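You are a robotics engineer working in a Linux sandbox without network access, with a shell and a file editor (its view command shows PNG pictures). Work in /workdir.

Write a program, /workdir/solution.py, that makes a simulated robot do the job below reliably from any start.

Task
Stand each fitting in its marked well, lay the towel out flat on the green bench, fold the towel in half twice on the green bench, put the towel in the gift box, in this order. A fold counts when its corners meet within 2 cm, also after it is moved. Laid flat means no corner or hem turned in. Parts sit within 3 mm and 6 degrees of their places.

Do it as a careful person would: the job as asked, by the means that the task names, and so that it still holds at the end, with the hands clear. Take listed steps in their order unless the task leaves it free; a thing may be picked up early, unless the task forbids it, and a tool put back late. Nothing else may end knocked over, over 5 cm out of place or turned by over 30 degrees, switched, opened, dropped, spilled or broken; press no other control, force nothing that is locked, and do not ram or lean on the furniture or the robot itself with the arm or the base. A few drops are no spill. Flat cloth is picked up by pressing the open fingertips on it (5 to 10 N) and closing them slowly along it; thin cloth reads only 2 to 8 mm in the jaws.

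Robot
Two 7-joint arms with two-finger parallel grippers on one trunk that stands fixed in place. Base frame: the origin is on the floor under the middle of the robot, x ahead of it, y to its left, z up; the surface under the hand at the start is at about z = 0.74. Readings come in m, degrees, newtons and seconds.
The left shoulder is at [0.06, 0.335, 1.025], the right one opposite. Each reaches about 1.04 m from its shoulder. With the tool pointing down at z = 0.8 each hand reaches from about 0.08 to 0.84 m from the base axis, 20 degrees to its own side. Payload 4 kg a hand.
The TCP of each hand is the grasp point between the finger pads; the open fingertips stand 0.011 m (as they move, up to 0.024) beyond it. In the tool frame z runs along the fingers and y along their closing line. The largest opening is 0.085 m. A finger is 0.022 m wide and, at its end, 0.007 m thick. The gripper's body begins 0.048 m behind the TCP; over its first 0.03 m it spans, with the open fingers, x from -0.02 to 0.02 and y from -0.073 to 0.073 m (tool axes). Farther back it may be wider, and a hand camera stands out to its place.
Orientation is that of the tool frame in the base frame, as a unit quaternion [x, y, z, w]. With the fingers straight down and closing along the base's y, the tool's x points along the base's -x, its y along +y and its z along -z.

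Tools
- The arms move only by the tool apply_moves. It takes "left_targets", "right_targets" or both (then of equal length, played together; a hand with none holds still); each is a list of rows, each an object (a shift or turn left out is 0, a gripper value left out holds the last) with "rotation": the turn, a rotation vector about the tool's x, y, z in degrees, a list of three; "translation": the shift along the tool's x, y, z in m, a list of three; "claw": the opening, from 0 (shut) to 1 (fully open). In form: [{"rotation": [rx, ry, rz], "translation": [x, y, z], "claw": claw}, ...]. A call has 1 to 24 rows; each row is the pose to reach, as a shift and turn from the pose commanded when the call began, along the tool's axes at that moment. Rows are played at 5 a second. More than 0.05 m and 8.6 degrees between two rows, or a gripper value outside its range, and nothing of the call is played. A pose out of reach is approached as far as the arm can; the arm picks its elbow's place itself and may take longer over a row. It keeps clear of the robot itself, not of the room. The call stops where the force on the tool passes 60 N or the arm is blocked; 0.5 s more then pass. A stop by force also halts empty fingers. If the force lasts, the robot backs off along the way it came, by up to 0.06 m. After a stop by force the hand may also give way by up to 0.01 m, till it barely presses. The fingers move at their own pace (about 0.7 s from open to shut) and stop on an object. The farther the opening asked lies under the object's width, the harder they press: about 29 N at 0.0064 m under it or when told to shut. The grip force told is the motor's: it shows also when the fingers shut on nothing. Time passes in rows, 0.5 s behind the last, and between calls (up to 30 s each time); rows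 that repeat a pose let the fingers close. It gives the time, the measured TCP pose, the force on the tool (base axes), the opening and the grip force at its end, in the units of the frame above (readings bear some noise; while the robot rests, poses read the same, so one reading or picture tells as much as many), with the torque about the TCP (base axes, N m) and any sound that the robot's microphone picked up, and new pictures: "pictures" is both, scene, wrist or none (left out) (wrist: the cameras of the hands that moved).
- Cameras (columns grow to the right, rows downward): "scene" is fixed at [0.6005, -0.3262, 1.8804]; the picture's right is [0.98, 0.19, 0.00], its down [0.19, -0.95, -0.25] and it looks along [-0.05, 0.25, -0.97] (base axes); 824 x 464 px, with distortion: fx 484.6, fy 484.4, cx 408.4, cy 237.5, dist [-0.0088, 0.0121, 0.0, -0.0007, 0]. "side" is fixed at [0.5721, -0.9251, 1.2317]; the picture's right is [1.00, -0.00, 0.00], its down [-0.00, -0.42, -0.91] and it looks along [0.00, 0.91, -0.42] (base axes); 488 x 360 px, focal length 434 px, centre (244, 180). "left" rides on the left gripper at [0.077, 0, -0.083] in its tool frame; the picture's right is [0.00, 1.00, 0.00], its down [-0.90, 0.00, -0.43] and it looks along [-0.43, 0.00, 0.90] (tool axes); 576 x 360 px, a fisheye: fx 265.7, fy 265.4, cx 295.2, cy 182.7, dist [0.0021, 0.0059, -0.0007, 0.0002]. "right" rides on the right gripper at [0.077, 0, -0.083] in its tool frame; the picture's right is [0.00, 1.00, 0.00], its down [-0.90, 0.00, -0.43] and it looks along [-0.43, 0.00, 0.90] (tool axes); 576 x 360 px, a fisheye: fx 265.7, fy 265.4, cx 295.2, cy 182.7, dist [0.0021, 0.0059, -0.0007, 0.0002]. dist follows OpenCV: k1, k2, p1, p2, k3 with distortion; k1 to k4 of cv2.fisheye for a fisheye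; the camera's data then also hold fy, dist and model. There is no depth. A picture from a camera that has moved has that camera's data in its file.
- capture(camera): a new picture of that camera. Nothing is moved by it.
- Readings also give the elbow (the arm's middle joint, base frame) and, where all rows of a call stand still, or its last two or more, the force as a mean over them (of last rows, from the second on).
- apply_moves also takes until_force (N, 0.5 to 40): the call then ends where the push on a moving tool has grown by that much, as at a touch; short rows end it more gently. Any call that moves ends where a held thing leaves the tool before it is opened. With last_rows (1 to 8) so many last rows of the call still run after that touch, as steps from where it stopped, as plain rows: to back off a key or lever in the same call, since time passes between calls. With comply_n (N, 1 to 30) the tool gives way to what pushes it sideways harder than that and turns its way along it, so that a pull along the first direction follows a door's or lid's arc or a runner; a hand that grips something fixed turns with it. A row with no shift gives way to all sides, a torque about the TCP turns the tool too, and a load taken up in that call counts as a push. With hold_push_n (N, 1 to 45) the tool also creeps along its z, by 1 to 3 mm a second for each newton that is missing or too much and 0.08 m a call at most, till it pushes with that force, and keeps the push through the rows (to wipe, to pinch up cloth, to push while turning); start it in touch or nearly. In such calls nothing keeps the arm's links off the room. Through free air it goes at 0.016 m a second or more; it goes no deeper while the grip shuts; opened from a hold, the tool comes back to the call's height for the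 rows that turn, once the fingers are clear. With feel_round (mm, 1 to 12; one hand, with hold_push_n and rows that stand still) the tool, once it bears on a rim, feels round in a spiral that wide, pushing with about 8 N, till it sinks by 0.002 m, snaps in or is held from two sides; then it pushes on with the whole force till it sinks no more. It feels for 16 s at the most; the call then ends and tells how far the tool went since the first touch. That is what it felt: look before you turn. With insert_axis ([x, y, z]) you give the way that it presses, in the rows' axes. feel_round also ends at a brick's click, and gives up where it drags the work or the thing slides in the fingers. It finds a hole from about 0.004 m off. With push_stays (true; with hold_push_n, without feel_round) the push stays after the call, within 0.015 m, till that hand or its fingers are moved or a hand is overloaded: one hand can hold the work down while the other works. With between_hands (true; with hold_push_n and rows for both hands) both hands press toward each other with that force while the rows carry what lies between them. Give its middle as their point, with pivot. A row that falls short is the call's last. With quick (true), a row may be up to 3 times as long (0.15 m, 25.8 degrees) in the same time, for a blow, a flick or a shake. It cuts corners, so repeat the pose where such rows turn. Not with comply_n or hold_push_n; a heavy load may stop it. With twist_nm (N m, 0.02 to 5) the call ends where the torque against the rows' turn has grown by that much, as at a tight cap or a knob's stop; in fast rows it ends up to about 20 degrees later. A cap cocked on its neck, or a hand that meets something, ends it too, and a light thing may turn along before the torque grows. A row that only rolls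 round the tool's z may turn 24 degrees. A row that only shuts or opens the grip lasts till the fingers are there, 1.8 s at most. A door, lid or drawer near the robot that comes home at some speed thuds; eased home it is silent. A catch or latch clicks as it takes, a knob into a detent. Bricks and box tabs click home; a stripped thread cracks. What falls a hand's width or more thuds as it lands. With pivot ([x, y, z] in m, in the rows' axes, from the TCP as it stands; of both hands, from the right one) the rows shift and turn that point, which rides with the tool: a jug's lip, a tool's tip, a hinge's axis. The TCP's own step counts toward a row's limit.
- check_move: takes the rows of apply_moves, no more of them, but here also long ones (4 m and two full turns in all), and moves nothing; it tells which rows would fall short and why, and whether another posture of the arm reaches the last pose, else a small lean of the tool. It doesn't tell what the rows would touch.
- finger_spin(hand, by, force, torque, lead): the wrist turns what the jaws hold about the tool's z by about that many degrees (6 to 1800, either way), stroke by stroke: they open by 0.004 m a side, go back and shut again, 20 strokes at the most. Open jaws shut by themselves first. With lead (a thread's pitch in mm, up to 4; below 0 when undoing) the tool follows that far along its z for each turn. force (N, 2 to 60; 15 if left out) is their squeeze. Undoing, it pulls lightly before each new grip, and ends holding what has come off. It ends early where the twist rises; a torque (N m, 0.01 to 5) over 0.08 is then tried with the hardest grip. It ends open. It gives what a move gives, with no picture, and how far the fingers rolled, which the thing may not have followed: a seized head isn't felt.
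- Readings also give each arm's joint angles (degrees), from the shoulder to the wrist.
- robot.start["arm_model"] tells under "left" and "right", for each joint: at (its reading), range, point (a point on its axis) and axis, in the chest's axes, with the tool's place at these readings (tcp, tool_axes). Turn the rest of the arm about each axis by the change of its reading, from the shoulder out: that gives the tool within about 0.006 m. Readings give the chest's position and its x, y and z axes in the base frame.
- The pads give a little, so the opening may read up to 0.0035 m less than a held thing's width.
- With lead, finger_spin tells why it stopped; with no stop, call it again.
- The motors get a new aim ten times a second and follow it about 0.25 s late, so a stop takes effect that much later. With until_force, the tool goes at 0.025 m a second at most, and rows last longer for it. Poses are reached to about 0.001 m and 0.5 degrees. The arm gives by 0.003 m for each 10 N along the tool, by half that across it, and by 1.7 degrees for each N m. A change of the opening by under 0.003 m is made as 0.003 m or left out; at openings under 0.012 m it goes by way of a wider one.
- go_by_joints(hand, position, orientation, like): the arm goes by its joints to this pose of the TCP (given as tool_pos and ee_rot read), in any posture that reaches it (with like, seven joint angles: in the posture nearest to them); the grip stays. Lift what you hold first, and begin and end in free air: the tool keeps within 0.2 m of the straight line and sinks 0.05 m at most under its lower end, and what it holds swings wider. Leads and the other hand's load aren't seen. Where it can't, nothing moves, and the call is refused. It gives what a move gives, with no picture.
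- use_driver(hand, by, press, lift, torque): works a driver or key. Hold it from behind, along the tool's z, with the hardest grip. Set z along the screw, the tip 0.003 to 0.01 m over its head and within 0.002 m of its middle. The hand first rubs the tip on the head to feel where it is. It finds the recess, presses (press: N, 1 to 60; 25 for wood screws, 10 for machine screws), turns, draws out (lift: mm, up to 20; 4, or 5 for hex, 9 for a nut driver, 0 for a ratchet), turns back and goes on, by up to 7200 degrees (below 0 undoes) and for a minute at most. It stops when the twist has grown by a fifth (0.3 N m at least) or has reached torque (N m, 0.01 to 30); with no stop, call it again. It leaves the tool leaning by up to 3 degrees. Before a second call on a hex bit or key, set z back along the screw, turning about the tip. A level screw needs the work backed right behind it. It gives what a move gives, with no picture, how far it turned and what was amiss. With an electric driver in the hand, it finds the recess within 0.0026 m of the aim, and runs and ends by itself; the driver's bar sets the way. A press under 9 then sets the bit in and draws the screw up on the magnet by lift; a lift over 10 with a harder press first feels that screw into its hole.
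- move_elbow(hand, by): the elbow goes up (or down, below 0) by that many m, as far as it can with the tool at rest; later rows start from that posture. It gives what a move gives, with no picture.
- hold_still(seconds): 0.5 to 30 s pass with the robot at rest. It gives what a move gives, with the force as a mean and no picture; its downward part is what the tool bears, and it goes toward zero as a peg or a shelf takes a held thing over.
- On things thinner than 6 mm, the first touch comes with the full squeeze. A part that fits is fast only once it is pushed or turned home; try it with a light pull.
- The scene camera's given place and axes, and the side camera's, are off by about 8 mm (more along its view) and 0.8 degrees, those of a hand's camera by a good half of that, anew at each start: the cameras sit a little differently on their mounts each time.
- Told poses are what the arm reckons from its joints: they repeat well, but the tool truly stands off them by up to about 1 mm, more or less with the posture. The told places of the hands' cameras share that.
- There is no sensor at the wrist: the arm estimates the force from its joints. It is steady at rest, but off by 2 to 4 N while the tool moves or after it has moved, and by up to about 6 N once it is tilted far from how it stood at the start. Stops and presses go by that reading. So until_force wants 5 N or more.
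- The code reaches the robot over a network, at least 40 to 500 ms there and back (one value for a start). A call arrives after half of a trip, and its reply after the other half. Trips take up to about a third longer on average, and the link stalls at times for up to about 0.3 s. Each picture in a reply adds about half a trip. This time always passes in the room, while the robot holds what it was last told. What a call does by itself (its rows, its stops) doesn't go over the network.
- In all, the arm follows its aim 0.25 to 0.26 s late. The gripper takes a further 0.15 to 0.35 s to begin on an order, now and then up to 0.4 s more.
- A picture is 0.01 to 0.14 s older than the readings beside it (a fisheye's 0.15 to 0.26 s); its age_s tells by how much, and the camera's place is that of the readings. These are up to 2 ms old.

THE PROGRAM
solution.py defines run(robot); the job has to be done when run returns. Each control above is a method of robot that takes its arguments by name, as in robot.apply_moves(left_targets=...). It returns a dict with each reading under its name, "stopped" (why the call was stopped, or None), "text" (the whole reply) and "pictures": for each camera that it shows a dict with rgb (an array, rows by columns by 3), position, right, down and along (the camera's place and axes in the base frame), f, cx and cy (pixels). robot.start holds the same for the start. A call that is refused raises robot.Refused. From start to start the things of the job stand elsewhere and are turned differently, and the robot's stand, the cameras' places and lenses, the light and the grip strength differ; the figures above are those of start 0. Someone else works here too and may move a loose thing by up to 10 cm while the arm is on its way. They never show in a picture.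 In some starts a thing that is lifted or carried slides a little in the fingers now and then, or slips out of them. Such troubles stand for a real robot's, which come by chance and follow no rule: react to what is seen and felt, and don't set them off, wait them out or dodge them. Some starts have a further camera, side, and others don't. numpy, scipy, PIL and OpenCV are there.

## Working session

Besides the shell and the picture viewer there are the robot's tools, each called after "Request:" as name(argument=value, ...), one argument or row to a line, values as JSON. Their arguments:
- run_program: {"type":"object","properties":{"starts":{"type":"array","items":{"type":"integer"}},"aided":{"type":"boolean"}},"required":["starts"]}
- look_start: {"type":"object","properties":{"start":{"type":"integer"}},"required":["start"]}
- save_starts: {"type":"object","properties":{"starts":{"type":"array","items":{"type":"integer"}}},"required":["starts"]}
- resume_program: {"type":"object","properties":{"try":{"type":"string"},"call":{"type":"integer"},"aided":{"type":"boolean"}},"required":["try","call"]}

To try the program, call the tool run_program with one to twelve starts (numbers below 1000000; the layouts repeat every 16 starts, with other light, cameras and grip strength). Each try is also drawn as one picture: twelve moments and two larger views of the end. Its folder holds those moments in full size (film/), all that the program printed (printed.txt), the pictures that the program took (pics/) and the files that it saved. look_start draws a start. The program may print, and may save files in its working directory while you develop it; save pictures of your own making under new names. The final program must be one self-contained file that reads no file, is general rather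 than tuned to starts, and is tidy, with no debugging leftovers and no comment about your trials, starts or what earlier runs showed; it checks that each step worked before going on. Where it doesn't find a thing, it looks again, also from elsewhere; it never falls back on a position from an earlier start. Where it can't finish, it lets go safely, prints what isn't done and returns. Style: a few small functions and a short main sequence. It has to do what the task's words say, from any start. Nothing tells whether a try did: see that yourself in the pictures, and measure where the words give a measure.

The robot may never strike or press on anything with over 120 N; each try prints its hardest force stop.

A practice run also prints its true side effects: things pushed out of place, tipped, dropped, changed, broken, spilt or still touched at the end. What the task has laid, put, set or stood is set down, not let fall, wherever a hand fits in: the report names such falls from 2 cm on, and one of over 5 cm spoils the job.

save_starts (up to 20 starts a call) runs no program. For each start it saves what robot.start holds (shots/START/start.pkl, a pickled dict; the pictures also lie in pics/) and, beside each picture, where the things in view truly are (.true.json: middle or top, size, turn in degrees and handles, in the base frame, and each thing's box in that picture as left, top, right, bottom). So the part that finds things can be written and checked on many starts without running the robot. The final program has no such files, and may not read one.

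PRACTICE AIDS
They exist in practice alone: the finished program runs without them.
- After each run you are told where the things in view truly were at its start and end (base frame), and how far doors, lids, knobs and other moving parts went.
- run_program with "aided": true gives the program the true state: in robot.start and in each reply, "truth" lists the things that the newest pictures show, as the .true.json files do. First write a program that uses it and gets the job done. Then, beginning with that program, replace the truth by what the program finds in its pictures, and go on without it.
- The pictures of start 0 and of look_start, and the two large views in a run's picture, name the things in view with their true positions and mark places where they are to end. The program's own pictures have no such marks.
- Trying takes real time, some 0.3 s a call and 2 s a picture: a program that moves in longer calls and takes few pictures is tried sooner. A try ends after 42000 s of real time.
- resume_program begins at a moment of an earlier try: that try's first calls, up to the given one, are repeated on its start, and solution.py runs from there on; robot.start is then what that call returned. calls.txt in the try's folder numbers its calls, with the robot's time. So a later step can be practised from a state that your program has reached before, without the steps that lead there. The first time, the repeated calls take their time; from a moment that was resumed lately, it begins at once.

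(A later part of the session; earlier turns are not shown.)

```bash
cd /workdir; cat dev/p2*.py dev/p3*.py
```

```text
# ---------------------------------------------------------------- bench and box

WELL_X = np.array([-0.093, -0.033, 0.027, 0.085])
WELL_Y = -0.094
WELL_RADII = np.array([0.0198, 0.0228, 0.0183, 0.0183])
WELL_KINDS = ("plug", "strainer", "hook", "hook")
FLOOR_Z, INSERT_Z, RIM_Z = BENCH_Z + 0.004, BENCH_Z + 0.014, BENCH_Z + 0.035
BOX_HALF = np.array([0.125, 0.131])
COMPARTMENT, COMPARTMENT_HALF = np.array([0.0, 0.0375]), np.array([0.121, 0.0895])
MOUNT_PLAY = np.repeat([0.005, 0.008], 3)


def on_box(box, xy):
    """Places given in the frame of a box (x, y, yaw), in the base frame."""
    return box[:2] + np.asarray(xy) @ along(np.array([box[2], box[2] + 90]))


def from_box(box, xy):
    return (xy - box[:2]) @ along(np.array([box[2], box[2] + 90])).T


def in_box(box, xy, margin=0.0):
    return (np.abs(from_box(box, xy)) < BOX_HALF + margin).all(-1)


def in_compartment(box, xy, margin=0.0):
    return (np.abs(from_box(box, xy) - COMPARTMENT) < COMPARTMENT_HALF + margin).all(-1)


def wells_of(box):
    return on_box(box, np.c_[WELL_X, np.full(4, WELL_Y)])


def find_bench(views):
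    """The low and high corner of the green top."""
    grid = Grid((0.05, -0.7), (1.15, 0.8), 0.004)
    seen = np.array([view.sees(grid.xy, BENCH_Z) for view in views])
    green = np.array([view.tints(grid.xy, BENCH_Z)[0] > -0.05 for view in views])
    top = largest(ndimage.binary_opening((green & seen).sum(0) > seen.sum(0) * 0.5, iterations=2))
    if top.sum() * grid.cell ** 2 < 0.2:
        raise Failed("the green bench isn't in sight")
    spans = []
    for other in (1, 0):
        across = seen.any(0) & (top.sum(1 - other, keepdims=True) * grid.cell > 0.2)
        spans.append(np.flatnonzero(top.sum(other) > 0.4 * across.sum(other) + 5)[[0, -1]])
    return grid.place(np.transpose(spans))


def box_pattern(cell):
    """How the box looks from above: a light floor beside a dark insert with wells and labels."""
    x, y = np.moveaxis(Grid((-0.118, -0.124), (0.119, 0.125), cell).xy, -1, 0)
    pattern = (y > -0.059).astype(np.float32)
    for well_x, radius in zip(WELL_X, WELL_RADII):
        pattern[np.hypot(x - well_x, y - WELL_Y) < radius - 0.001] = 0.8
        pattern[(np.abs(x - well_x - radius - 0.007) < 0.004) & (np.abs(y - WELL_Y) < 0.02)] = 0.4
    return pattern - cv2.GaussianBlur(pattern, (0, 0), 8)


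def find_box(view, near, within=0.13):
    """The box (x, y, yaw) near a guess of it, or None."""
    own = Grid(-BOX_HALF - within, BOX_HALF + within, 0.002)
    pattern, best = box_pattern(own.cell), (0.45, None)
    for yaw in near[2] + np.arange(-18, 19, 3):
        frame = np.r_[near[:2], yaw]
        places = on_box(frame, own.xy)
        light = np.log(view.colours(places, INSERT_Z)[..., 0] + 10)
        seen = view.sees(places, INSERT_Z).astype(np.float32)
        level = cv2.GaussianBlur(light * seen, (0, 0), 8) / (cv2.GaussianBlur(seen, (0, 0), 8) + 1e-3)
        detail = (light - level) * seen
        energy = cv2.matchTemplate(detail ** 2, np.ones_like(pattern), cv2.TM_CCORR)
        match = cv2.matchTemplate(detail, pattern, cv2.TM_CCORR) / np.sqrt((energy + 30) * (pattern ** 2).sum())
        if match.max() > best[0]:
            corner = own.place(np.unravel_index(match.argmax(), match.shape))
            best = match.max(), np.r_[on_box(frame, corner + (0.118, 0.124)), yaw]
    return best[1]


def well_rim(view, centre, index):
    """Pixels round the light floor that shows in a well."""
    pixels = edge_ring(view, centre, WELL_RADII[index], FLOOR_Z + 0.005, lambda rgb: rgb[..., 0], 0.008, 0.005)
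    return pixels[view.sees(view.ground(pixels, INSERT_Z), INSERT_Z)]


def rim_misfit(view, pixels, centre, index):
    return np.maximum(*[norm(view.ground(pixels, z) - centre) for z in (FLOOR_Z, INSERT_Z)]) - WELL_RADII[index]


def calibrate(rig, box):
    """Corrects both hand cameras by looking at the wells from several sides; gives the box."""
    sightings = []
    for hand, turns in (("left", (45, -45)), ("right", (-80, 0, 80))):
        for turn in turns:
            view = rig.look_at(hand, wells_of(box).mean(0), 0.22, turn)
            seen = find_box(view, box, 0.03)
            if seen is not None:
                sightings.append((view, [well_rim(view, c, i) for i, c in enumerate(wells_of(seen))]))
        if hand == "left":
            rig.park(hand)

    if len(sightings) < 5:
        return None

    def errors(fixes, box, sways):
        views = [view.corrected(fixes[HANDS.index(view.hand)]) for view, _ in sightings]
        return np.concatenate([rim_misfit(view, rims[index], centre + sway, index)
                               for view, (_, rims), sway in zip(views, sightings, sways)
                               for index, centre in enumerate(wells_of(box))])

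    def parts(guess):
        return guess[:12].reshape(2, 6), guess[12:15], guess[15:].reshape(5, 2)

    def misfit(guess):
        fixes, _, sways = parts(guess)
        return np.r_[0.5 * np.tanh(errors(*parts(guess)) / 0.0006), (fixes / MOUNT_PLAY).ravel(), sways.ravel() / 0.0007]

    fixes, box, sways = parts(least_squares(misfit, np.r_[np.zeros(12), box, np.zeros(10)], x_scale="jac").x)
    if np.percentile(np.abs(errors(fixes, box, sways)), 75) > 0.001:
        return None
    rig.camera_fix = dict(zip(HANDS, fixes))
    return box


class Site:
    """The bench, the box, and the places where the towel is worked."""

    def __init__(self, bench, box):
        self.bench, self.box = bench, box

    @property
    def middle(self):
        return np.array([max(self.bench[0, 0] + 0.18, 0.47), min(self.box[1] + 0.37, self.bench[1, 1] - 0.26)])

    @property
    def hanging(self):
        return np.array([min(self.bench[1, 0] - 0.18, 0.66), self.middle[1] - 0.24])


def survey(rig):
    """Finds the bench and the box and calibrates the cameras."""
    rig.move({"left": pose_at((0.5, 0.22), 1.05, 0, 25), "right": pose_at((0.5, -0.18), 1.05, 0, 25)}, OPEN)
    views = [rig.look(hand) for hand in HANDS]
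    bench = find_bench(views)
    for arm in rig.arms.values():
        arm.walls = bench[1]
    for share in ((0.25, 0.25), (0.3, 0.45), (0.6, 0.3), (0.25, 0.25)):
        spot = bench[0] + share * (bench[1] - bench[0])
        views.append(rig.look_at("right", spot, 0.4))
        box = find_box(views[-1], np.r_[spot, 0], 0.2)
        if box is not None:
            rig.park("right")
            box = calibrate(rig, box)
        if box is not None:
            return Site(find_bench([view.corrected(rig.camera_fix[view.hand]) for view in views]), box)
    raise Failed("the gift box isn't found")


def follow_box(rig, site):
    """Looks whether the box has been moved, and notes its new place."""
    rig.park("left")
    for turn in (0, -50, 50):
        box = find_box(rig.look_at("right", site.box[:2], 0.36, turn), site.box)
        if box is not None:
            print('BOX', box, site.box)
            if norm(box[:2] - site.box[:2]) > 0.006 or abs(box[2] - site.box[2]) > 4:
                site.box = box
            return
    raise Failed("the gift box isn't found again")


# ---------------------------------------------------------------- fittings

Shape = collections.namedtuple("Shape", "foot_radius foot_height grip_height dip profile")
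SHAPES = {
    "plug": Shape(0.019, 0.012, 0.028, 28, ((0, 19), (12, 19), (13, 5), (27, 5), (28, 8), (34, 8))),
    "strainer": Shape(0.022, 0.010, 0.029, 24, ((0, 22), (3, 22), (10, 14), (11, 5), (29, 5), (30, 7), (36, 7))),
    "hook": Shape(0.0175, 0.005, 0.032, 12, ((0, 17.5), (2, 17.5), (13, 7), (28, 7), (29, 11), (38, 11)))}
PAD = (0, 0, 0.017)
CARRY = 0.046


def unlike_top(greenness, warmth, light):
    """Where a picture shows neither the bench nor a shadow on it, and where it shows a hook's foot."""
    teal = (greenness > 0.12) & (warmth < -0.2)
    return (greenness < -0.06) | teal | (light < -1.0), teal


def find_fittings(view, site):
    """The kind and rough place of each fitting that is loose on the bench."""
    grid, z = Grid(site.bench[0] + 0.012, site.bench[1] - 0.012, 0.0015), BENCH_Z + 0.012
    greenness, warmth, light = view.tints(grid.xy, z)
    unseen = ndimage.binary_dilation(~view.sees(grid.xy, z), iterations=2)
    blocked = in_box(site.box, grid.xy, 0.003) | ndimage.binary_dilation(warmth > 0.6, iterations=4)
    blocked |= in_box(site.box, view.position[:2] + (grid.xy - view.position[:2])
                      * (view.position[2] - RIM_Z) / (view.position[2] - z), 0.003)
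    odd, teal = unlike_top(greenness, warmth, light)
    odd = ndimage.binary_fill_holes(ndimage.binary_closing(odd & ~blocked, iterations=2))
    labels, count = ndimage.label(ndimage.binary_opening(odd, iterations=4))
    found = []
    for blob in (labels == label for label in range(1, count + 1)):
        if 0.0004 < blob.sum() * grid.cell ** 2 < 0.004 and not unseen[blob].any():
            darkest, dark, brightest = np.percentile(light[blob], [10, 30, 95])
            if teal[blob].mean() > 0.08:
                found.append(("hook", (grid.xy[blob].mean(0) + grid.xy[blob & teal].mean(0)) / 2))
            elif darkest < -0.15 and brightest > darkest + 0.3:
                found.append(("plug" if dark < -0.62 else "strainer", grid.xy[blob].mean(0)))
    return found


def centre_of(view, kind, guess):
    """The exact middle of a fitting's round foot in a picture from above, or None."""
    z, radius = BENCH_Z + SHAPES[kind].foot_height, SHAPES[kind].foot_radius

    def unlike_bench(rgb):
        shade = np.log(rgb + 8) - np.log(rgb[:, -8:].mean(1, keepdims=True) + 8)
        return np.tanh(2 * np.abs(shade.mean(-1)) + 6 * norm(shade - shade.mean(-1, keepdims=True)))

    for span in (0.009, 0.005, 0.003):
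        edge = view.ground(edge_ring(view, guess, radius, z, unlike_bench, span, span + 0.002), z)
        if len(edge) < 20:
            return None
        fit = least_squares(lambda c: norm(edge - c[:2]) - c[2], np.r_[guess, radius], loss="cauchy", f_scale=0.0005)
        guess = fit.x[:2]
    return guess if abs(fit.x[2] - radius) < 0.0015 and np.median(np.abs(fit.fun)) < 0.0007 else None


def silhouette(kind, way, dip):
    """How a fitting looks from above, in mm round its head, the head dipping toward a bearing."""
    heights, radii = np.transpose(SHAPES[kind].profile)
    picture, (level, steep) = np.zeros((91, 91), np.uint8), along(dip)
    for height in np.arange(0, heights[-1] + 0.5, 0.5):
        radius = np.interp(height, heights, radii)
        middle = 45 + (height - heights[-1] + 4) * level * along(way)
        cv2.ellipse(picture, (tuple(middle[::-1]), (2 * radius, 2 * radius * steep + 1), -way), 1, -1)
    return picture.astype(np.float32)


def head_of(view, kind, guess):
    """The place of a tipped fitting's head and its bearing from the foot, or None if it stands."""
    grid = Grid(guess - 0.075, guess + 0.075, 0.001)
    odd = unlike_top(*view.tints(grid.xy, BENCH_Z + 0.013))[0] & (norm(grid.xy - guess) < 0.036)
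    fits = []
    for way, dip in [(0, 90)] + [(way, SHAPES[kind].dip) for way in range(0, 360, 6)]:
        match = cv2.matchTemplate(odd.astype(np.float32), silhouette(kind, way, dip), cv2.TM_CCOEFF_NORMED)
        fits.append((match.max(), dip, grid.place(np.unravel_index(match.argmax(), match.shape)) + 0.045, way))
    score, dip, head, way = max(fits, key=lambda fit: fit[0])
    print('HEAD', kind, score, fits[0][0], dip, head, way)
    return (head, way) if score > 0.55 and dip < 90 else None


def holding(kind, xy, foot_z, heading, tilt):
    """The pose in which the pads hold a fitting by its head."""
    return pose_at(xy, foot_z + SHAPES[kind].grip_height, heading, tilt, point=PAD)


def grip_head(rig, hand, pose):
    """Comes down round a fitting's head and closes on it; tells whether it is held."""
    rig.move({hand: shifted(pose, z=0.03)}, 0.042, rest=1)
    if rig.move({hand: pose}, step=0.005, until_force=8):
        return False
    rig.move({hand: pose})
    rig.stay([hand], [0.03, 0.02, 0.0], rows=3)
    return 0.007 < rig.width(hand) < 0.026


def draw_into_reach(rig, hand, place):
    """Draws a tipped fitting over the bench toward the middle of the arm's reach, turning it a little."""
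    arm = rig.arms[hand]
    azimuth = arm.azimuth(place)
    shift = 0.06 * np.sign(0.55 - norm(place - arm.points[1, :2])) * along(azimuth)
    above, down, drawn = arm.first_fit(
        [pose_at(place + share * shift, BENCH_Z + up, azimuth + 30 * share, tilt, point=PAD)
         for share, up in ((0, 0.11), (0, 0.012), (1, 0.016))] for tilt in (10, 20, 0, 30, 40))[1]
    rig.travel(hand, above, [down, drawn], 0.075)
    rig.move({hand: shifted(down, z=0.035)}, 0.075)
    if not rig.move({hand: down}, step=0.005, until_force=8):
        rig.stay([hand], [0.055, 0.035, 0.015], rows=4)
        rig.move({hand: drawn}, step=0.005, until_force=10)
    rig.stay([hand], 0.075)
    rig.lift([hand], 0.07)


def set_upright(rig, hand, kind, head, way):
    """Takes a tipped fitting by its head and tilts the hand till the foot is down."""
    arm = rig.arms[hand]
    azimuth = arm.azimuth(head)
    slack, (above, down, *swing, standing) = arm.first_fit(
        [*(pose_at(head, BENCH_Z + up, azimuth + heading, tilt, point=PAD)
           for up, heading in ((0.1, turn), (0.012, turn), (0.04, turn), (0.045, end))),
         *(holding(kind, head, BENCH_Z + up, azimuth + end, min(tilt + 80, 65)) for up in (0.018, 0.002))]
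        for tilt in (-25, -12, 0) for turn in wrap(way - azimuth + np.array([0, 12, -12]))
        for end in np.sign(turn) * np.array([40, 0]))
    if slack < 0.005:
        draw_into_reach(rig, hand, head - 0.01 * along(way))
        return
    rig.travel(hand, above, [down, *swing, standing], OPEN)
    if grip_head(rig, hand, down) and not rig.move({hand: swing}, step=0.015):
        rig.move({hand: standing}, step=0.003, until_force=6)
    rig.stay([hand], [0.03, 0.045], rows=2)
    lifted = shifted(rig.pose(hand), z=0.08)
    rig.move({hand: [lifted, np.r_[lifted[:4], 10, 0]]}, step=0.025)


def round_box(box, place, well):
    """The stations of a way to a well that keeps a carried fitting over the bench, beside the box."""
    (x, y), (far, side) = from_box(box, place), BOX_HALF + 0.05
    corners = [(far, side)] * int(y > BOX_HALF[1] and x < far) + [(far, -side)] * int(y > -BOX_HALF[1])
    return on_box(box, corners + [(from_box(box, well)[0] - 0.02, -side)])


def plan_carry(rig, site, kind, place, well):
    """A hand and its poses: looking at the fitting, gripping, carrying, before the well, over it, in it."""
    def ways(arm):
        for swing in (0, -30, 30, -60, 60, -90, 90, -120, 120, -150, 150):
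            for tilt in (25, 35, 15, 45):
                first, second = arm.azimuth(place), arm.azimuth(well) + swing
                stations = [place, *round_box(site.box, place, well), well - 0.05 * along(second), well]
                headings = [*np.linspace(first, second, len(stations) - 2), second, second]
                yield [pose_at(place, BENCH_Z + 0.18, first, tilt, point=CAMERA),
                       holding(kind, place, BENCH_Z, first, tilt),
                       *(holding(kind, xy, BENCH_Z + CARRY, heading, tilt) for xy, heading in zip(stations, headings)),
                       holding(kind, well, FLOOR_Z, second, tilt)]

    plans = []
    for hand in ("right", "left"):
        rig.park(OTHER[hand])
        plans.append((*rig.arms[hand].first_fit(ways(rig.arms[hand])), hand))
        if plans[-1][0] >= 0.012:
            break
    slack, poses, hand = max(plans, key=lambda plan: plan[0])
    if slack < 0:
        raise Mishap(f"the {kind} is out of reach")
    return hand, poses


def pick_fitting(rig, site, kind, place, well):
    """Follows a fitting if it was moved, rights it if it tipped, and lifts it; gives the hand and its poses."""
    for _ in range(8):
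        hand, poses = plan_carry(rig, site, kind, place, well)
        rig.park(OTHER[hand])
        rig.travel(hand, poses[0], poses[1:], OPEN)
        view = rig.look(hand)
        near = [xy for name, xy in find_fittings(view, site) if norm(xy - place) < (0.15 if name == kind else 0.02)]
        if not near:
            break
        place = min(near, key=lambda xy: norm(xy - place))
        if norm(place - view.position[:2]) > 0.02:
            continue
        centre = centre_of(view, kind, place)
        if centre is not None:
            poses[1:3] = [holding(kind, centre, BENCH_Z + up, *poses[1][3:5]) for up in (0, CARRY)]
            if grip_head(rig, hand, poses[1]) and not rig.move({hand: poses[2]}, step=0.015):
                return hand, poses[1:]
            let_go(rig, hand)
        elif tipped := head_of(view, kind, place):
            set_upright(rig, hand, kind, *tipped)
        else:
            break
    raise Mishap(f"the {kind} wasn't picked up")


def let_go(rig, hand):
    rig.stay([hand], min(max(rig.width(hand) + 0.009, 0.02), OPEN))
    rig.lift([hand], 0.06)


def well_centre(view, box, index):
    """The middle of a well in a picture from above, or None."""
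    centre = wells_of(box)[index]
    for _ in range(2):
        rim = well_rim(view, centre, index)
        if len(rim) < 20:
            return None
        fit = least_squares(lambda c: rim_misfit(view, rim, c, index), centre, loss="cauchy", f_scale=0.0004)
        centre = fit.x
    return centre if np.median(np.abs(fit.fun)) < 0.0006 else None


def seat_fitting(rig, hand, seated):
    """Lowers a held fitting into its well; tells whether it went all the way down."""
    rig.move({hand: shifted(seated, z=0.013)}, step=0.015)
    rig.move({hand: shifted(seated, z=0.012)})
    rig.move({hand: shifted(seated, z=-0.002)}, step=0.002, until_force=6)
    return rig.pose(hand)[2] < seated[2] + 0.004 and rig.width(hand) > 0.007


def stand_fitting(rig, site, index, place):
    """Takes the fitting at a place to a well, or back to where it stood if it won't go in."""
    kind, well = WELL_KINDS[index], wells_of(site.box)[index]
    hand, (gripped, *route, over, seated) = pick_fitting(rig, site, kind, place, well)
    if not rig.move({hand: route}, step=0.03):
        centre = well_centre(rig.look(hand), site.box, index)
        print("well", None if centre is None else (centre - well) * 1000)
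        if centre is not None and not rig.move({hand: shifted(over, centre - well)}, step=0.02):
            if seat_fitting(rig, hand, shifted(seated, centre - well)):
                let_go(rig, hand)
                return
    if rig.width(hand) > 0.007:
        rig.lift([hand], over[2] - rig.pose(hand)[2])
        if not rig.move({hand: [*route[::-1], shifted(gripped, z=0.012)]}, step=0.025):
            rig.move({hand: shifted(gripped, z=-0.002)}, step=0.002, until_force=6)
    let_go(rig, hand)
    follow_box(rig, site)
    raise Mishap(f"the {kind} didn't get into its well")


def stand_fittings(rig, site):
    lookouts = itertools.cycle([("right", (0.68, 0.3)), ("right", (0.45, 0.1)), ("left", (0.6, 0.6)), ("left", (0.3, 0.6))])
    known = []
    for index, kind in enumerate(WELL_KINDS):
        for _ in range(20):
            which = [i for i, (name, _) in enumerate(known) if name == kind]
            try:
                if which:
                    stand_fitting(rig, site, index, known.pop(which[0])[1])
                    break
                hand, share = next(lookouts)
                rig.park(OTHER[hand])
                known = find_fittings(rig.look_at(hand, site.bench[0] + share * np.ptp(site.bench, axis=0), 0.36), site)
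                print('KNOWN', known)
            except Mishap as mishap:
                print("MISHAP", mishap)
        else:
            raise Failed(f"the {kind} isn't in its well")
```

```bash
cd /workdir; cat dev/p4*.py dev/p5*.py
```

```text
# ---------------------------------------------------------------- seeing the towel

CLOTH_Z = BENCH_Z + 0.004
Corner = collections.namedtuple("Corner", "point edges angle clean")


class Outline:
    """The towel's outline, seen from above in one or more pictures."""

    def __init__(self, views, bench):
        self.grid = Grid(bench[0] - 0.02, bench[1], 0.0015)
        self.views = views
        cloth, bare = np.zeros((2, *self.grid.xy.shape[:2]), bool)
        for view in views:
            greenness, warmth, light = view.tints(self.grid.xy, CLOTH_Z)
            sees = view.sees(self.grid.xy, CLOTH_Z)
            cloth |= sees & (warmth > 0.7)
            bare |= sees & (warmth < 0.3) & (greenness > -0.08) & (light > -0.9)
        self.mask = ndimage.binary_fill_holes(largest(ndimage.binary_opening(cloth & ~bare, iterations=2)))
        self.area = self.mask.sum() * self.grid.cell ** 2
        self.bare = ndimage.binary_dilation(bare, iterations=5)
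        self.line = self.trace() if self.area > 0.002 else np.zeros((0, 2))
        self.middle = self.grid.xy[self.mask].sum(0) / max(self.mask.sum(), 1)

    def trace(self):
        """Points round the outline, 2 mm apart and anticlockwise."""
        ring = max(cv2.findContours(self.mask.astype(np.uint8), cv2.RETR_EXTERNAL, cv2.CHAIN_APPROX_NONE)[0], key=len)
        ring = ndimage.gaussian_filter1d(self.grid.place(ring[:, 0, ::-1]), 1.5, axis=0, mode="wrap")
        way = np.r_[0, np.cumsum(norm(np.diff(ring, axis=0)))]
        return np.stack([np.interp(np.arange(0, way[-1], 0.002), way, side) for side in ring.T], -1)

    def at(self, raster, xy):
        return ndimage.map_coordinates(raster, (np.atleast_2d(xy) - self.grid.low).T / self.grid.cell, order=0)

    def corners(self):
        """The outline's tips; a clean one is square and has straight edges."""
        ahead, behind = (np.roll(self.line, shift, 0) - self.line for shift in (-14, 14))
        angles = np.degrees(np.arctan2(cross(ahead, behind), (ahead * behind).sum(1))) % 360
        found = []
        for index in np.flatnonzero((angles < 135) & (angles == ndimage.minimum_filter1d(angles, 25, mode="wrap"))):
            sides = [self.line[(index + way * np.arange(4, 26)) % len(self.line)] for way in (1, -1)]
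            edges = np.array([unit(side[11:].mean(0) - side[:11].mean(0)) for side in sides])
            angle = wrap(bearing(edges[1]) - bearing(edges[0]))
            wavy = max(np.std(cross(side, edge)) for side, edge in zip(sides, edges))
            point, clean = self.line[index], abs(angle - 90) < 17 and wavy < 0.0015
            if clean:
                middles = [side.mean(0) for side in sides]
                point = middles[0] + edges[0] * cross(middles[1] - middles[0], edges[1]) / cross(*edges)
                clean = norm(point - self.line[index]) < 0.008
            if self.at(self.bare, self.line[index])[0]:
                found.append(Corner(point if clean else self.line[index], edges, angle, clean))
        return found

    def seam(self, start, way):
        """How plainly a hem shows that runs on over the cloth from a place."""
        lengths, offsets = np.arange(0.02, 0.1, 0.0015)[:, None, None], np.arange(-0.012, 0.012, 0.001)[:, None]
        strengths = []
        for view, turn in itertools.product(self.views, bearing(way) + np.arange(-12, 13, 1.5)):
            places = start + lengths * along(turn) + offsets * along(turn + 90)
            light = np.log(view.colours(places, CLOTH_Z + 0.003)[..., :2].sum(-1) + 16)
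            detail = ndimage.gaussian_filter1d(light, 1.2, axis=1, order=2)
            strengths.append(np.abs(np.median(detail, axis=0))[5:-5].max() * view.sees(places, CLOTH_Z).all())
        return max(strengths)

    def rectangle(self):
        """The middle, the unit axes (short side, long side) and the size of the rectangle that fits best."""
        turn = cv2.minAreaRect((self.line * 1000).astype(np.float32))[2]
        axes = along(np.array([turn, turn + 90]))
        axes = axes[np.argsort(np.ptp(self.line @ axes.T, axis=0))]
        own = self.line @ axes.T
        share = np.abs(own - (own.min(0) + own.max(0)) / 2) / np.ptp(own, axis=0)
        sides = np.array([[np.median(own[(share.argmax(1) == k) & (sign * (own[:, k] - own[:, k].mean()) > 0), k])
                           for k in (0, 1)] for sign in (-1, 1)])
        return sides.mean(0) @ axes, axes, sides[1] - sides[0]


def hanging_tips(view, under):
    """Rays (origin, point) to the low tips of the towel that hangs over a place."""
    grid = Grid((-0.2, BENCH_Z + 0.05), (0.2, 1.3), 0.0015)
    xy, z = under + grid.xy[..., :1] * along(bearing(under - view.position[:2]) + 90), grid.xy[..., 1]
    cloth = largest(ndimage.binary_opening(view.sees(xy, z) & (view.tints(xy, z)[1] > 0.42)))
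    if cloth.any(0).sum() < 25:
        return []
    hem = np.where(cloth.any(1), cloth.argmax(1), len(z[0]))
    lows, count = ndimage.label((hem <= ndimage.minimum_filter1d(hem, 31) + 1) & (hem < hem.min() + 40))
    columns = [int(np.flatnonzero(lows == label).mean()) for label in range(1, count + 1)]
    return [(view.position, np.r_[xy[column, 0], z[0, hem[column]]]) for column in columns]


def meeting(rays):
    """The place nearest to some rays (origin, point), and by how much it misses them."""
    across = [np.eye(3) - np.outer(unit(point - origin), unit(point - origin)) for origin, point in rays]
    place = np.linalg.solve(sum(across), sum(plane @ origin for plane, (origin, _) in zip(across, rays)))
    return place, max(norm(plane @ (place - origin)) for plane, (origin, _) in zip(across, rays))


# ---------------------------------------------------------------- handling the towel

TOWEL = np.array([0.27, 0.4])
HANG_Z = 1.39
SKIM = np.array([(1.45, 1.1), (1.0, 0.94), (0.6, 0.74), (0.28, 0.42), (0.08, 0.14), (0, 0)])
HIGH = np.array([(1.0, 2.2), (1.0, 1.0), (0, 0)])
OVER_RIM = np.array([(1.35, 1.27), (0.81, 0.84), (0.16, 0.24), (0, 0)])


def holds(rig, hands):
    return all(0.0012 < rig.width(hand) < 0.04 for hand in hands)


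def reaching(arm, xy, z, heading, tilt=0.0):
    """A pose for the fingertips at a place, the fingers leaning outward as much as the arm needs."""
    outward, scored = along(arm.azimuth(xy) - heading), []
    for lean in (0, 10, -10, 20, -20, 30, 40, 50, 60, 70):
        pose = pose_at(xy, z, heading, tilt + lean * outward[0], lean * outward[1])
        scored.append((min(arm.slack(arm.posture(pose), NOTHING), 0.06) - abs(lean) * 5e-4, pose))
    return max(scored, key=lambda entry: entry[0])[1]


def scan(rig, hand, site, centre, distance=0.42):
    """The towel's outline, from two pictures round a place."""
    return Outline([rig.look_at(hand, centre + (shift, 0), distance) for shift in (0.0, -0.3 * distance)], site.bench)


def pinch_pose(arm, xy, closing, heading=None, tilts=(0, 10, -10, 20, -20, 30, -30)):
    """A pose with both fingertips on the bench that closes along a direction."""
    wanted = arm.azimuth(xy) if heading is None else heading
    nearest = wanted + wrap(bearing(closing) + 90 - wanted, 180)
    headings = [nearest, nearest - np.sign(nearest - wanted) * 180][:1 + (heading is None)]
    ways = ([pose_at(xy, BENCH_Z + up, turn, tilt) for up in (0.11, 0.0)] for turn in headings for tilt in tilts)
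    slack, way = arm.first_fit(ways, 0.03)
    if slack < 0:
        raise Mishap("the towel is out of reach")
    return way[1]


def pinch(rig, hand, pose, opening, drift, force=7, step=0.0):
    """Presses the open fingertips down and closes them along the cloth, the hand drifting meanwhile.

    At the edge of a stack the hand leans, so that the finger behind slides a step lower, on the bench.
    """
    def stance(tip, share=0.0, up=0.0):
        lean = np.sign(drift @ along(pose[3] + 90)) * step / max(opening * (1 - share) + 0.007, 0.042)
        return pose_at(tip[:2] + share * drift, tip[2] + up, *pose[3:5], np.degrees(lean))

    aim = pose[:3] + axes_of(pose)[:, 2] * FINGERTIP
    rig.travel(hand, stance(aim, up=0.11), [stance(aim)], opening)
    rig.move({hand: stance(aim, up=0.035)}, opening, step=0.025, rest=1)
    rig.move({hand: stance(aim, up=-0.012)}, step=0.005, until_force=6)
    touch, shares = rig.tip(hand), np.r_[0, 0, np.linspace(0, 1, 9)]
    rig.move({hand: [stance(touch, share) for share in shares]}, opening * (1 - np.r_[shares[1:], 1]), hold_push_n=force)
    if rig.width(hand) > 0.03:
        rig.stay([hand], 0.0, hold_push_n=force)
    rig.move({hand: pose_at(rig.tip(hand), rig.tip(hand)[2] + 0.008, *pose[3:5])})
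    if not holds(rig, [hand]):
        raise Mishap("the pinch took no cloth")


def carry(rig, ways, step=0.04, rest=0):
    if rig.rehearse(ways)[1] < 0.025:
        rig.raise_elbows(ways)
    if rig.move(ways, step=step, rest=rest, ease=True) or not holds(rig, ways):
        raise Mishap("the towel left a hand")


def release(rig, hands, opening=0.04):
    rig.stay(hands, opening)
    rig.lift(hands, 0.09)


def unpinch(rig, hand, opening, drift, force=6):
    """Sets a pleat down and spreads it out again with the fingertips."""
    rig.move({hand: shifted(rig.pose(hand), z=-0.03)}, step=0.004, until_force=5)
    touch = rig.pose(hand)
    shares = np.linspace(0, 1, 9)[1:]
    rig.move({hand: [shifted(touch, share * np.array(drift)) for share in np.r_[0, shares]]},
             np.r_[0.006 + (opening - 0.006) * shares, opening], hold_push_n=force)
    rig.lift([hand], 0.06)


def hang(rig, site, hand):
    """Lifts the towel with one hand till it hangs free."""
    arm, tip = rig.arms[hand], rig.tip(hand)
    start, end = np.r_[tip[:2], max(tip[2], 1.05), rig.pose(hand)[3]], np.r_[site.hanging, HANG_Z, arm.azimuth(site.hanging)]
    stations = np.linspace(start, end, 4) if tip[2] < 1.05 else [end]
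    carry(rig, {hand: [reaching(arm, station[:2], *station[2:]) for station in stations]})


def facing(arm, place, back=0.0, aside=0.0, tilt=75):
    """A pose with the fingers nearly level, for taking cloth that hangs at a place."""
    heading = arm.azimuth(place) + (45 if arm.side < 0 else -33)
    xy = place[:2] - back * along(heading) - aside * arm.side * along(heading + 90)
    return pose_at(xy, place[2], heading, tilt, point=(0, 0, 0.008))


def find_lowest(rig, hand, guess):
    """The lowest tip of the hanging towel from two sides, or None."""
    rays, under = [], rig.tip(OTHER[hand])[:2]
    for aside, up in ((-0.045, 0.0), (0.045, 0.03)):
        rig.move({hand: facing(rig.arms[hand], guess + (0, 0, up), 0.12, aside)})
        rays.append(hanging_tips(rig.look(hand), guess[:2]))
    met = [meeting(pair) for pair in itertools.product(*rays)]
    print('LOWEST', [(p.round(3).tolist(), round(m * 1000)) for p, m in met])
    met = [(place[2] + 5 * miss, place) for place, miss in met if miss < 0.008 and norm(place[:2] - under) < 0.16]
    return min(met, key=lambda entry: entry[0])[1] if met else None


def take_lowest(rig, hand):
    """Takes the lowest tip of the towel that hangs from the other hand; gives the span between the hands."""
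    arm, upper = rig.arms[hand], OTHER[hand]
    guess = np.r_[rig.tip(upper)[:2], 1.0]
    rig.travel(hand, facing(arm, guess, 0.12, -0.045), grip=OPEN)
    for attempt in range(6):
        tip = find_lowest(rig, hand, guess)
        if tip is None or tip[2] > 1.08:
            if rig.tip(upper)[2] > 1.2:
                carry(rig, {upper: shifted(rig.pose(upper), z=-0.08)})
            continue
        settled, guess = norm(tip - guess) < 0.02 or attempt > 3, np.r_[tip[:2], max(tip[2], 0.88)]
        if settled:
            rig.move({hand: [facing(arm, guess + (0, 0, 0.022), back) for back in (0.07, 0)]}, step=0.02, rest=1)
            snap(rig)
            rig.stay([hand], 0.0)
            if holds(rig, [hand]):
                return norm(rig.tip(upper) - rig.tip(hand))
            rig.move({hand: facing(arm, guess, 0.12)}, OPEN)
    raise Mishap("the hanging corner wasn't caught")


def half_level(rig, lower, span):
    """Where the fingertips go to turn the cloth between an upper and a lower hand half way to level."""
    middle, slope = (rig.tip("left") + rig.tip("right")) / 2, 35 if lower == "right" else -35
    return {hand: middle + arm.side * span / 2 * np.r_[0, along(slope)] for hand, arm in rig.arms.items()}


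def hand_over(rig, site, lower, span):
    """Brings both hands to one height, and lets the towel hang from the one that was the lower."""
    upper, places = OTHER[lower], half_level(rig, lower, 0.9 * span)
    level = {hand: np.r_[site.hanging + (0, arm.side * min(0.4 * span, 0.1)), 1.27] for hand, arm in rig.arms.items()}
    carry(rig, {hand: [facing(arm, place[hand], tilt=65) for place in (places, level)] for hand, arm in rig.arms.items()})
    snap(rig)
    rig.stay([upper], OPEN)
    rig.raise_elbows([upper])
    rig.move({upper: [facing(rig.arms[upper], level[upper] - (0, 0, down), 0.1) for down in (0.03, 0.15)]})
    hang(rig, site, lower)


def lay(rig, ends, way, drop, headings, tilt=0.0, low=0.012, path=SKIM):
    """Lifts the towel till it hangs by a drop, and draws it out one way as the hands come down to their ends."""
    top = BENCH_Z + max(drop + 0.05, drop * path[0, 1])

    def poses(hand):
        arm, here, heading = rig.arms[hand], rig.tip(hand), rig.pose(hand)[3]
        start = ends[hand] - drop * path[0, 0] * way
        shift = start - here[:2]
        middle = here[:2] + shift / 2
        if len(ends) > 1:
            apart = here[:2] - rig.tip(OTHER[hand])[:2] + ends[hand] - ends[OTHER[hand]]
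            middle += unit(apart) * (norm(ends["left"] - ends["right"]) / 2 - norm(apart) / 4)
        there = [(here[:2], top, heading)] if min(rig.tip(held)[2] for held in ends) < 0.85 else []
        there += [(middle, (max(here[2], top) + top) / 2, (heading + headings[hand]) / 2), (start, top, headings[hand])]
        down = [(ends[hand] - drop * short * way, BENCH_Z + max(drop * up, low), headings[hand]) for short, up in path]
        return [[reaching(arm, *station, tilt) for station in leg] for leg in (there, down)]

    ways = {hand: poses(hand) for hand in ends}
    carry(rig, {hand: ways[hand][0] for hand in ends}, rest=2)
    snap(rig)
    carry(rig, {hand: ways[hand][1] for hand in ends}, step=0.03)
    snap(rig)


def lay_between(rig, end, way, drop, span=None, headings=None, line=90, **options):
    """Lays the towel toward a bearing with both hands, the line from right to left turned to another."""
    apart = (rig.tip("left") - rig.tip("right"))[:2]
    half = (span or norm(apart)) / 2 * along(line)
    headings = {**{hand: rig.pose(hand)[3] + wrap(line - bearing(apart)) for hand in HANDS}, **(headings or {})}
    lay(rig, {"left": end + half, "right": end - half}, along(way), drop, headings, **options)
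```

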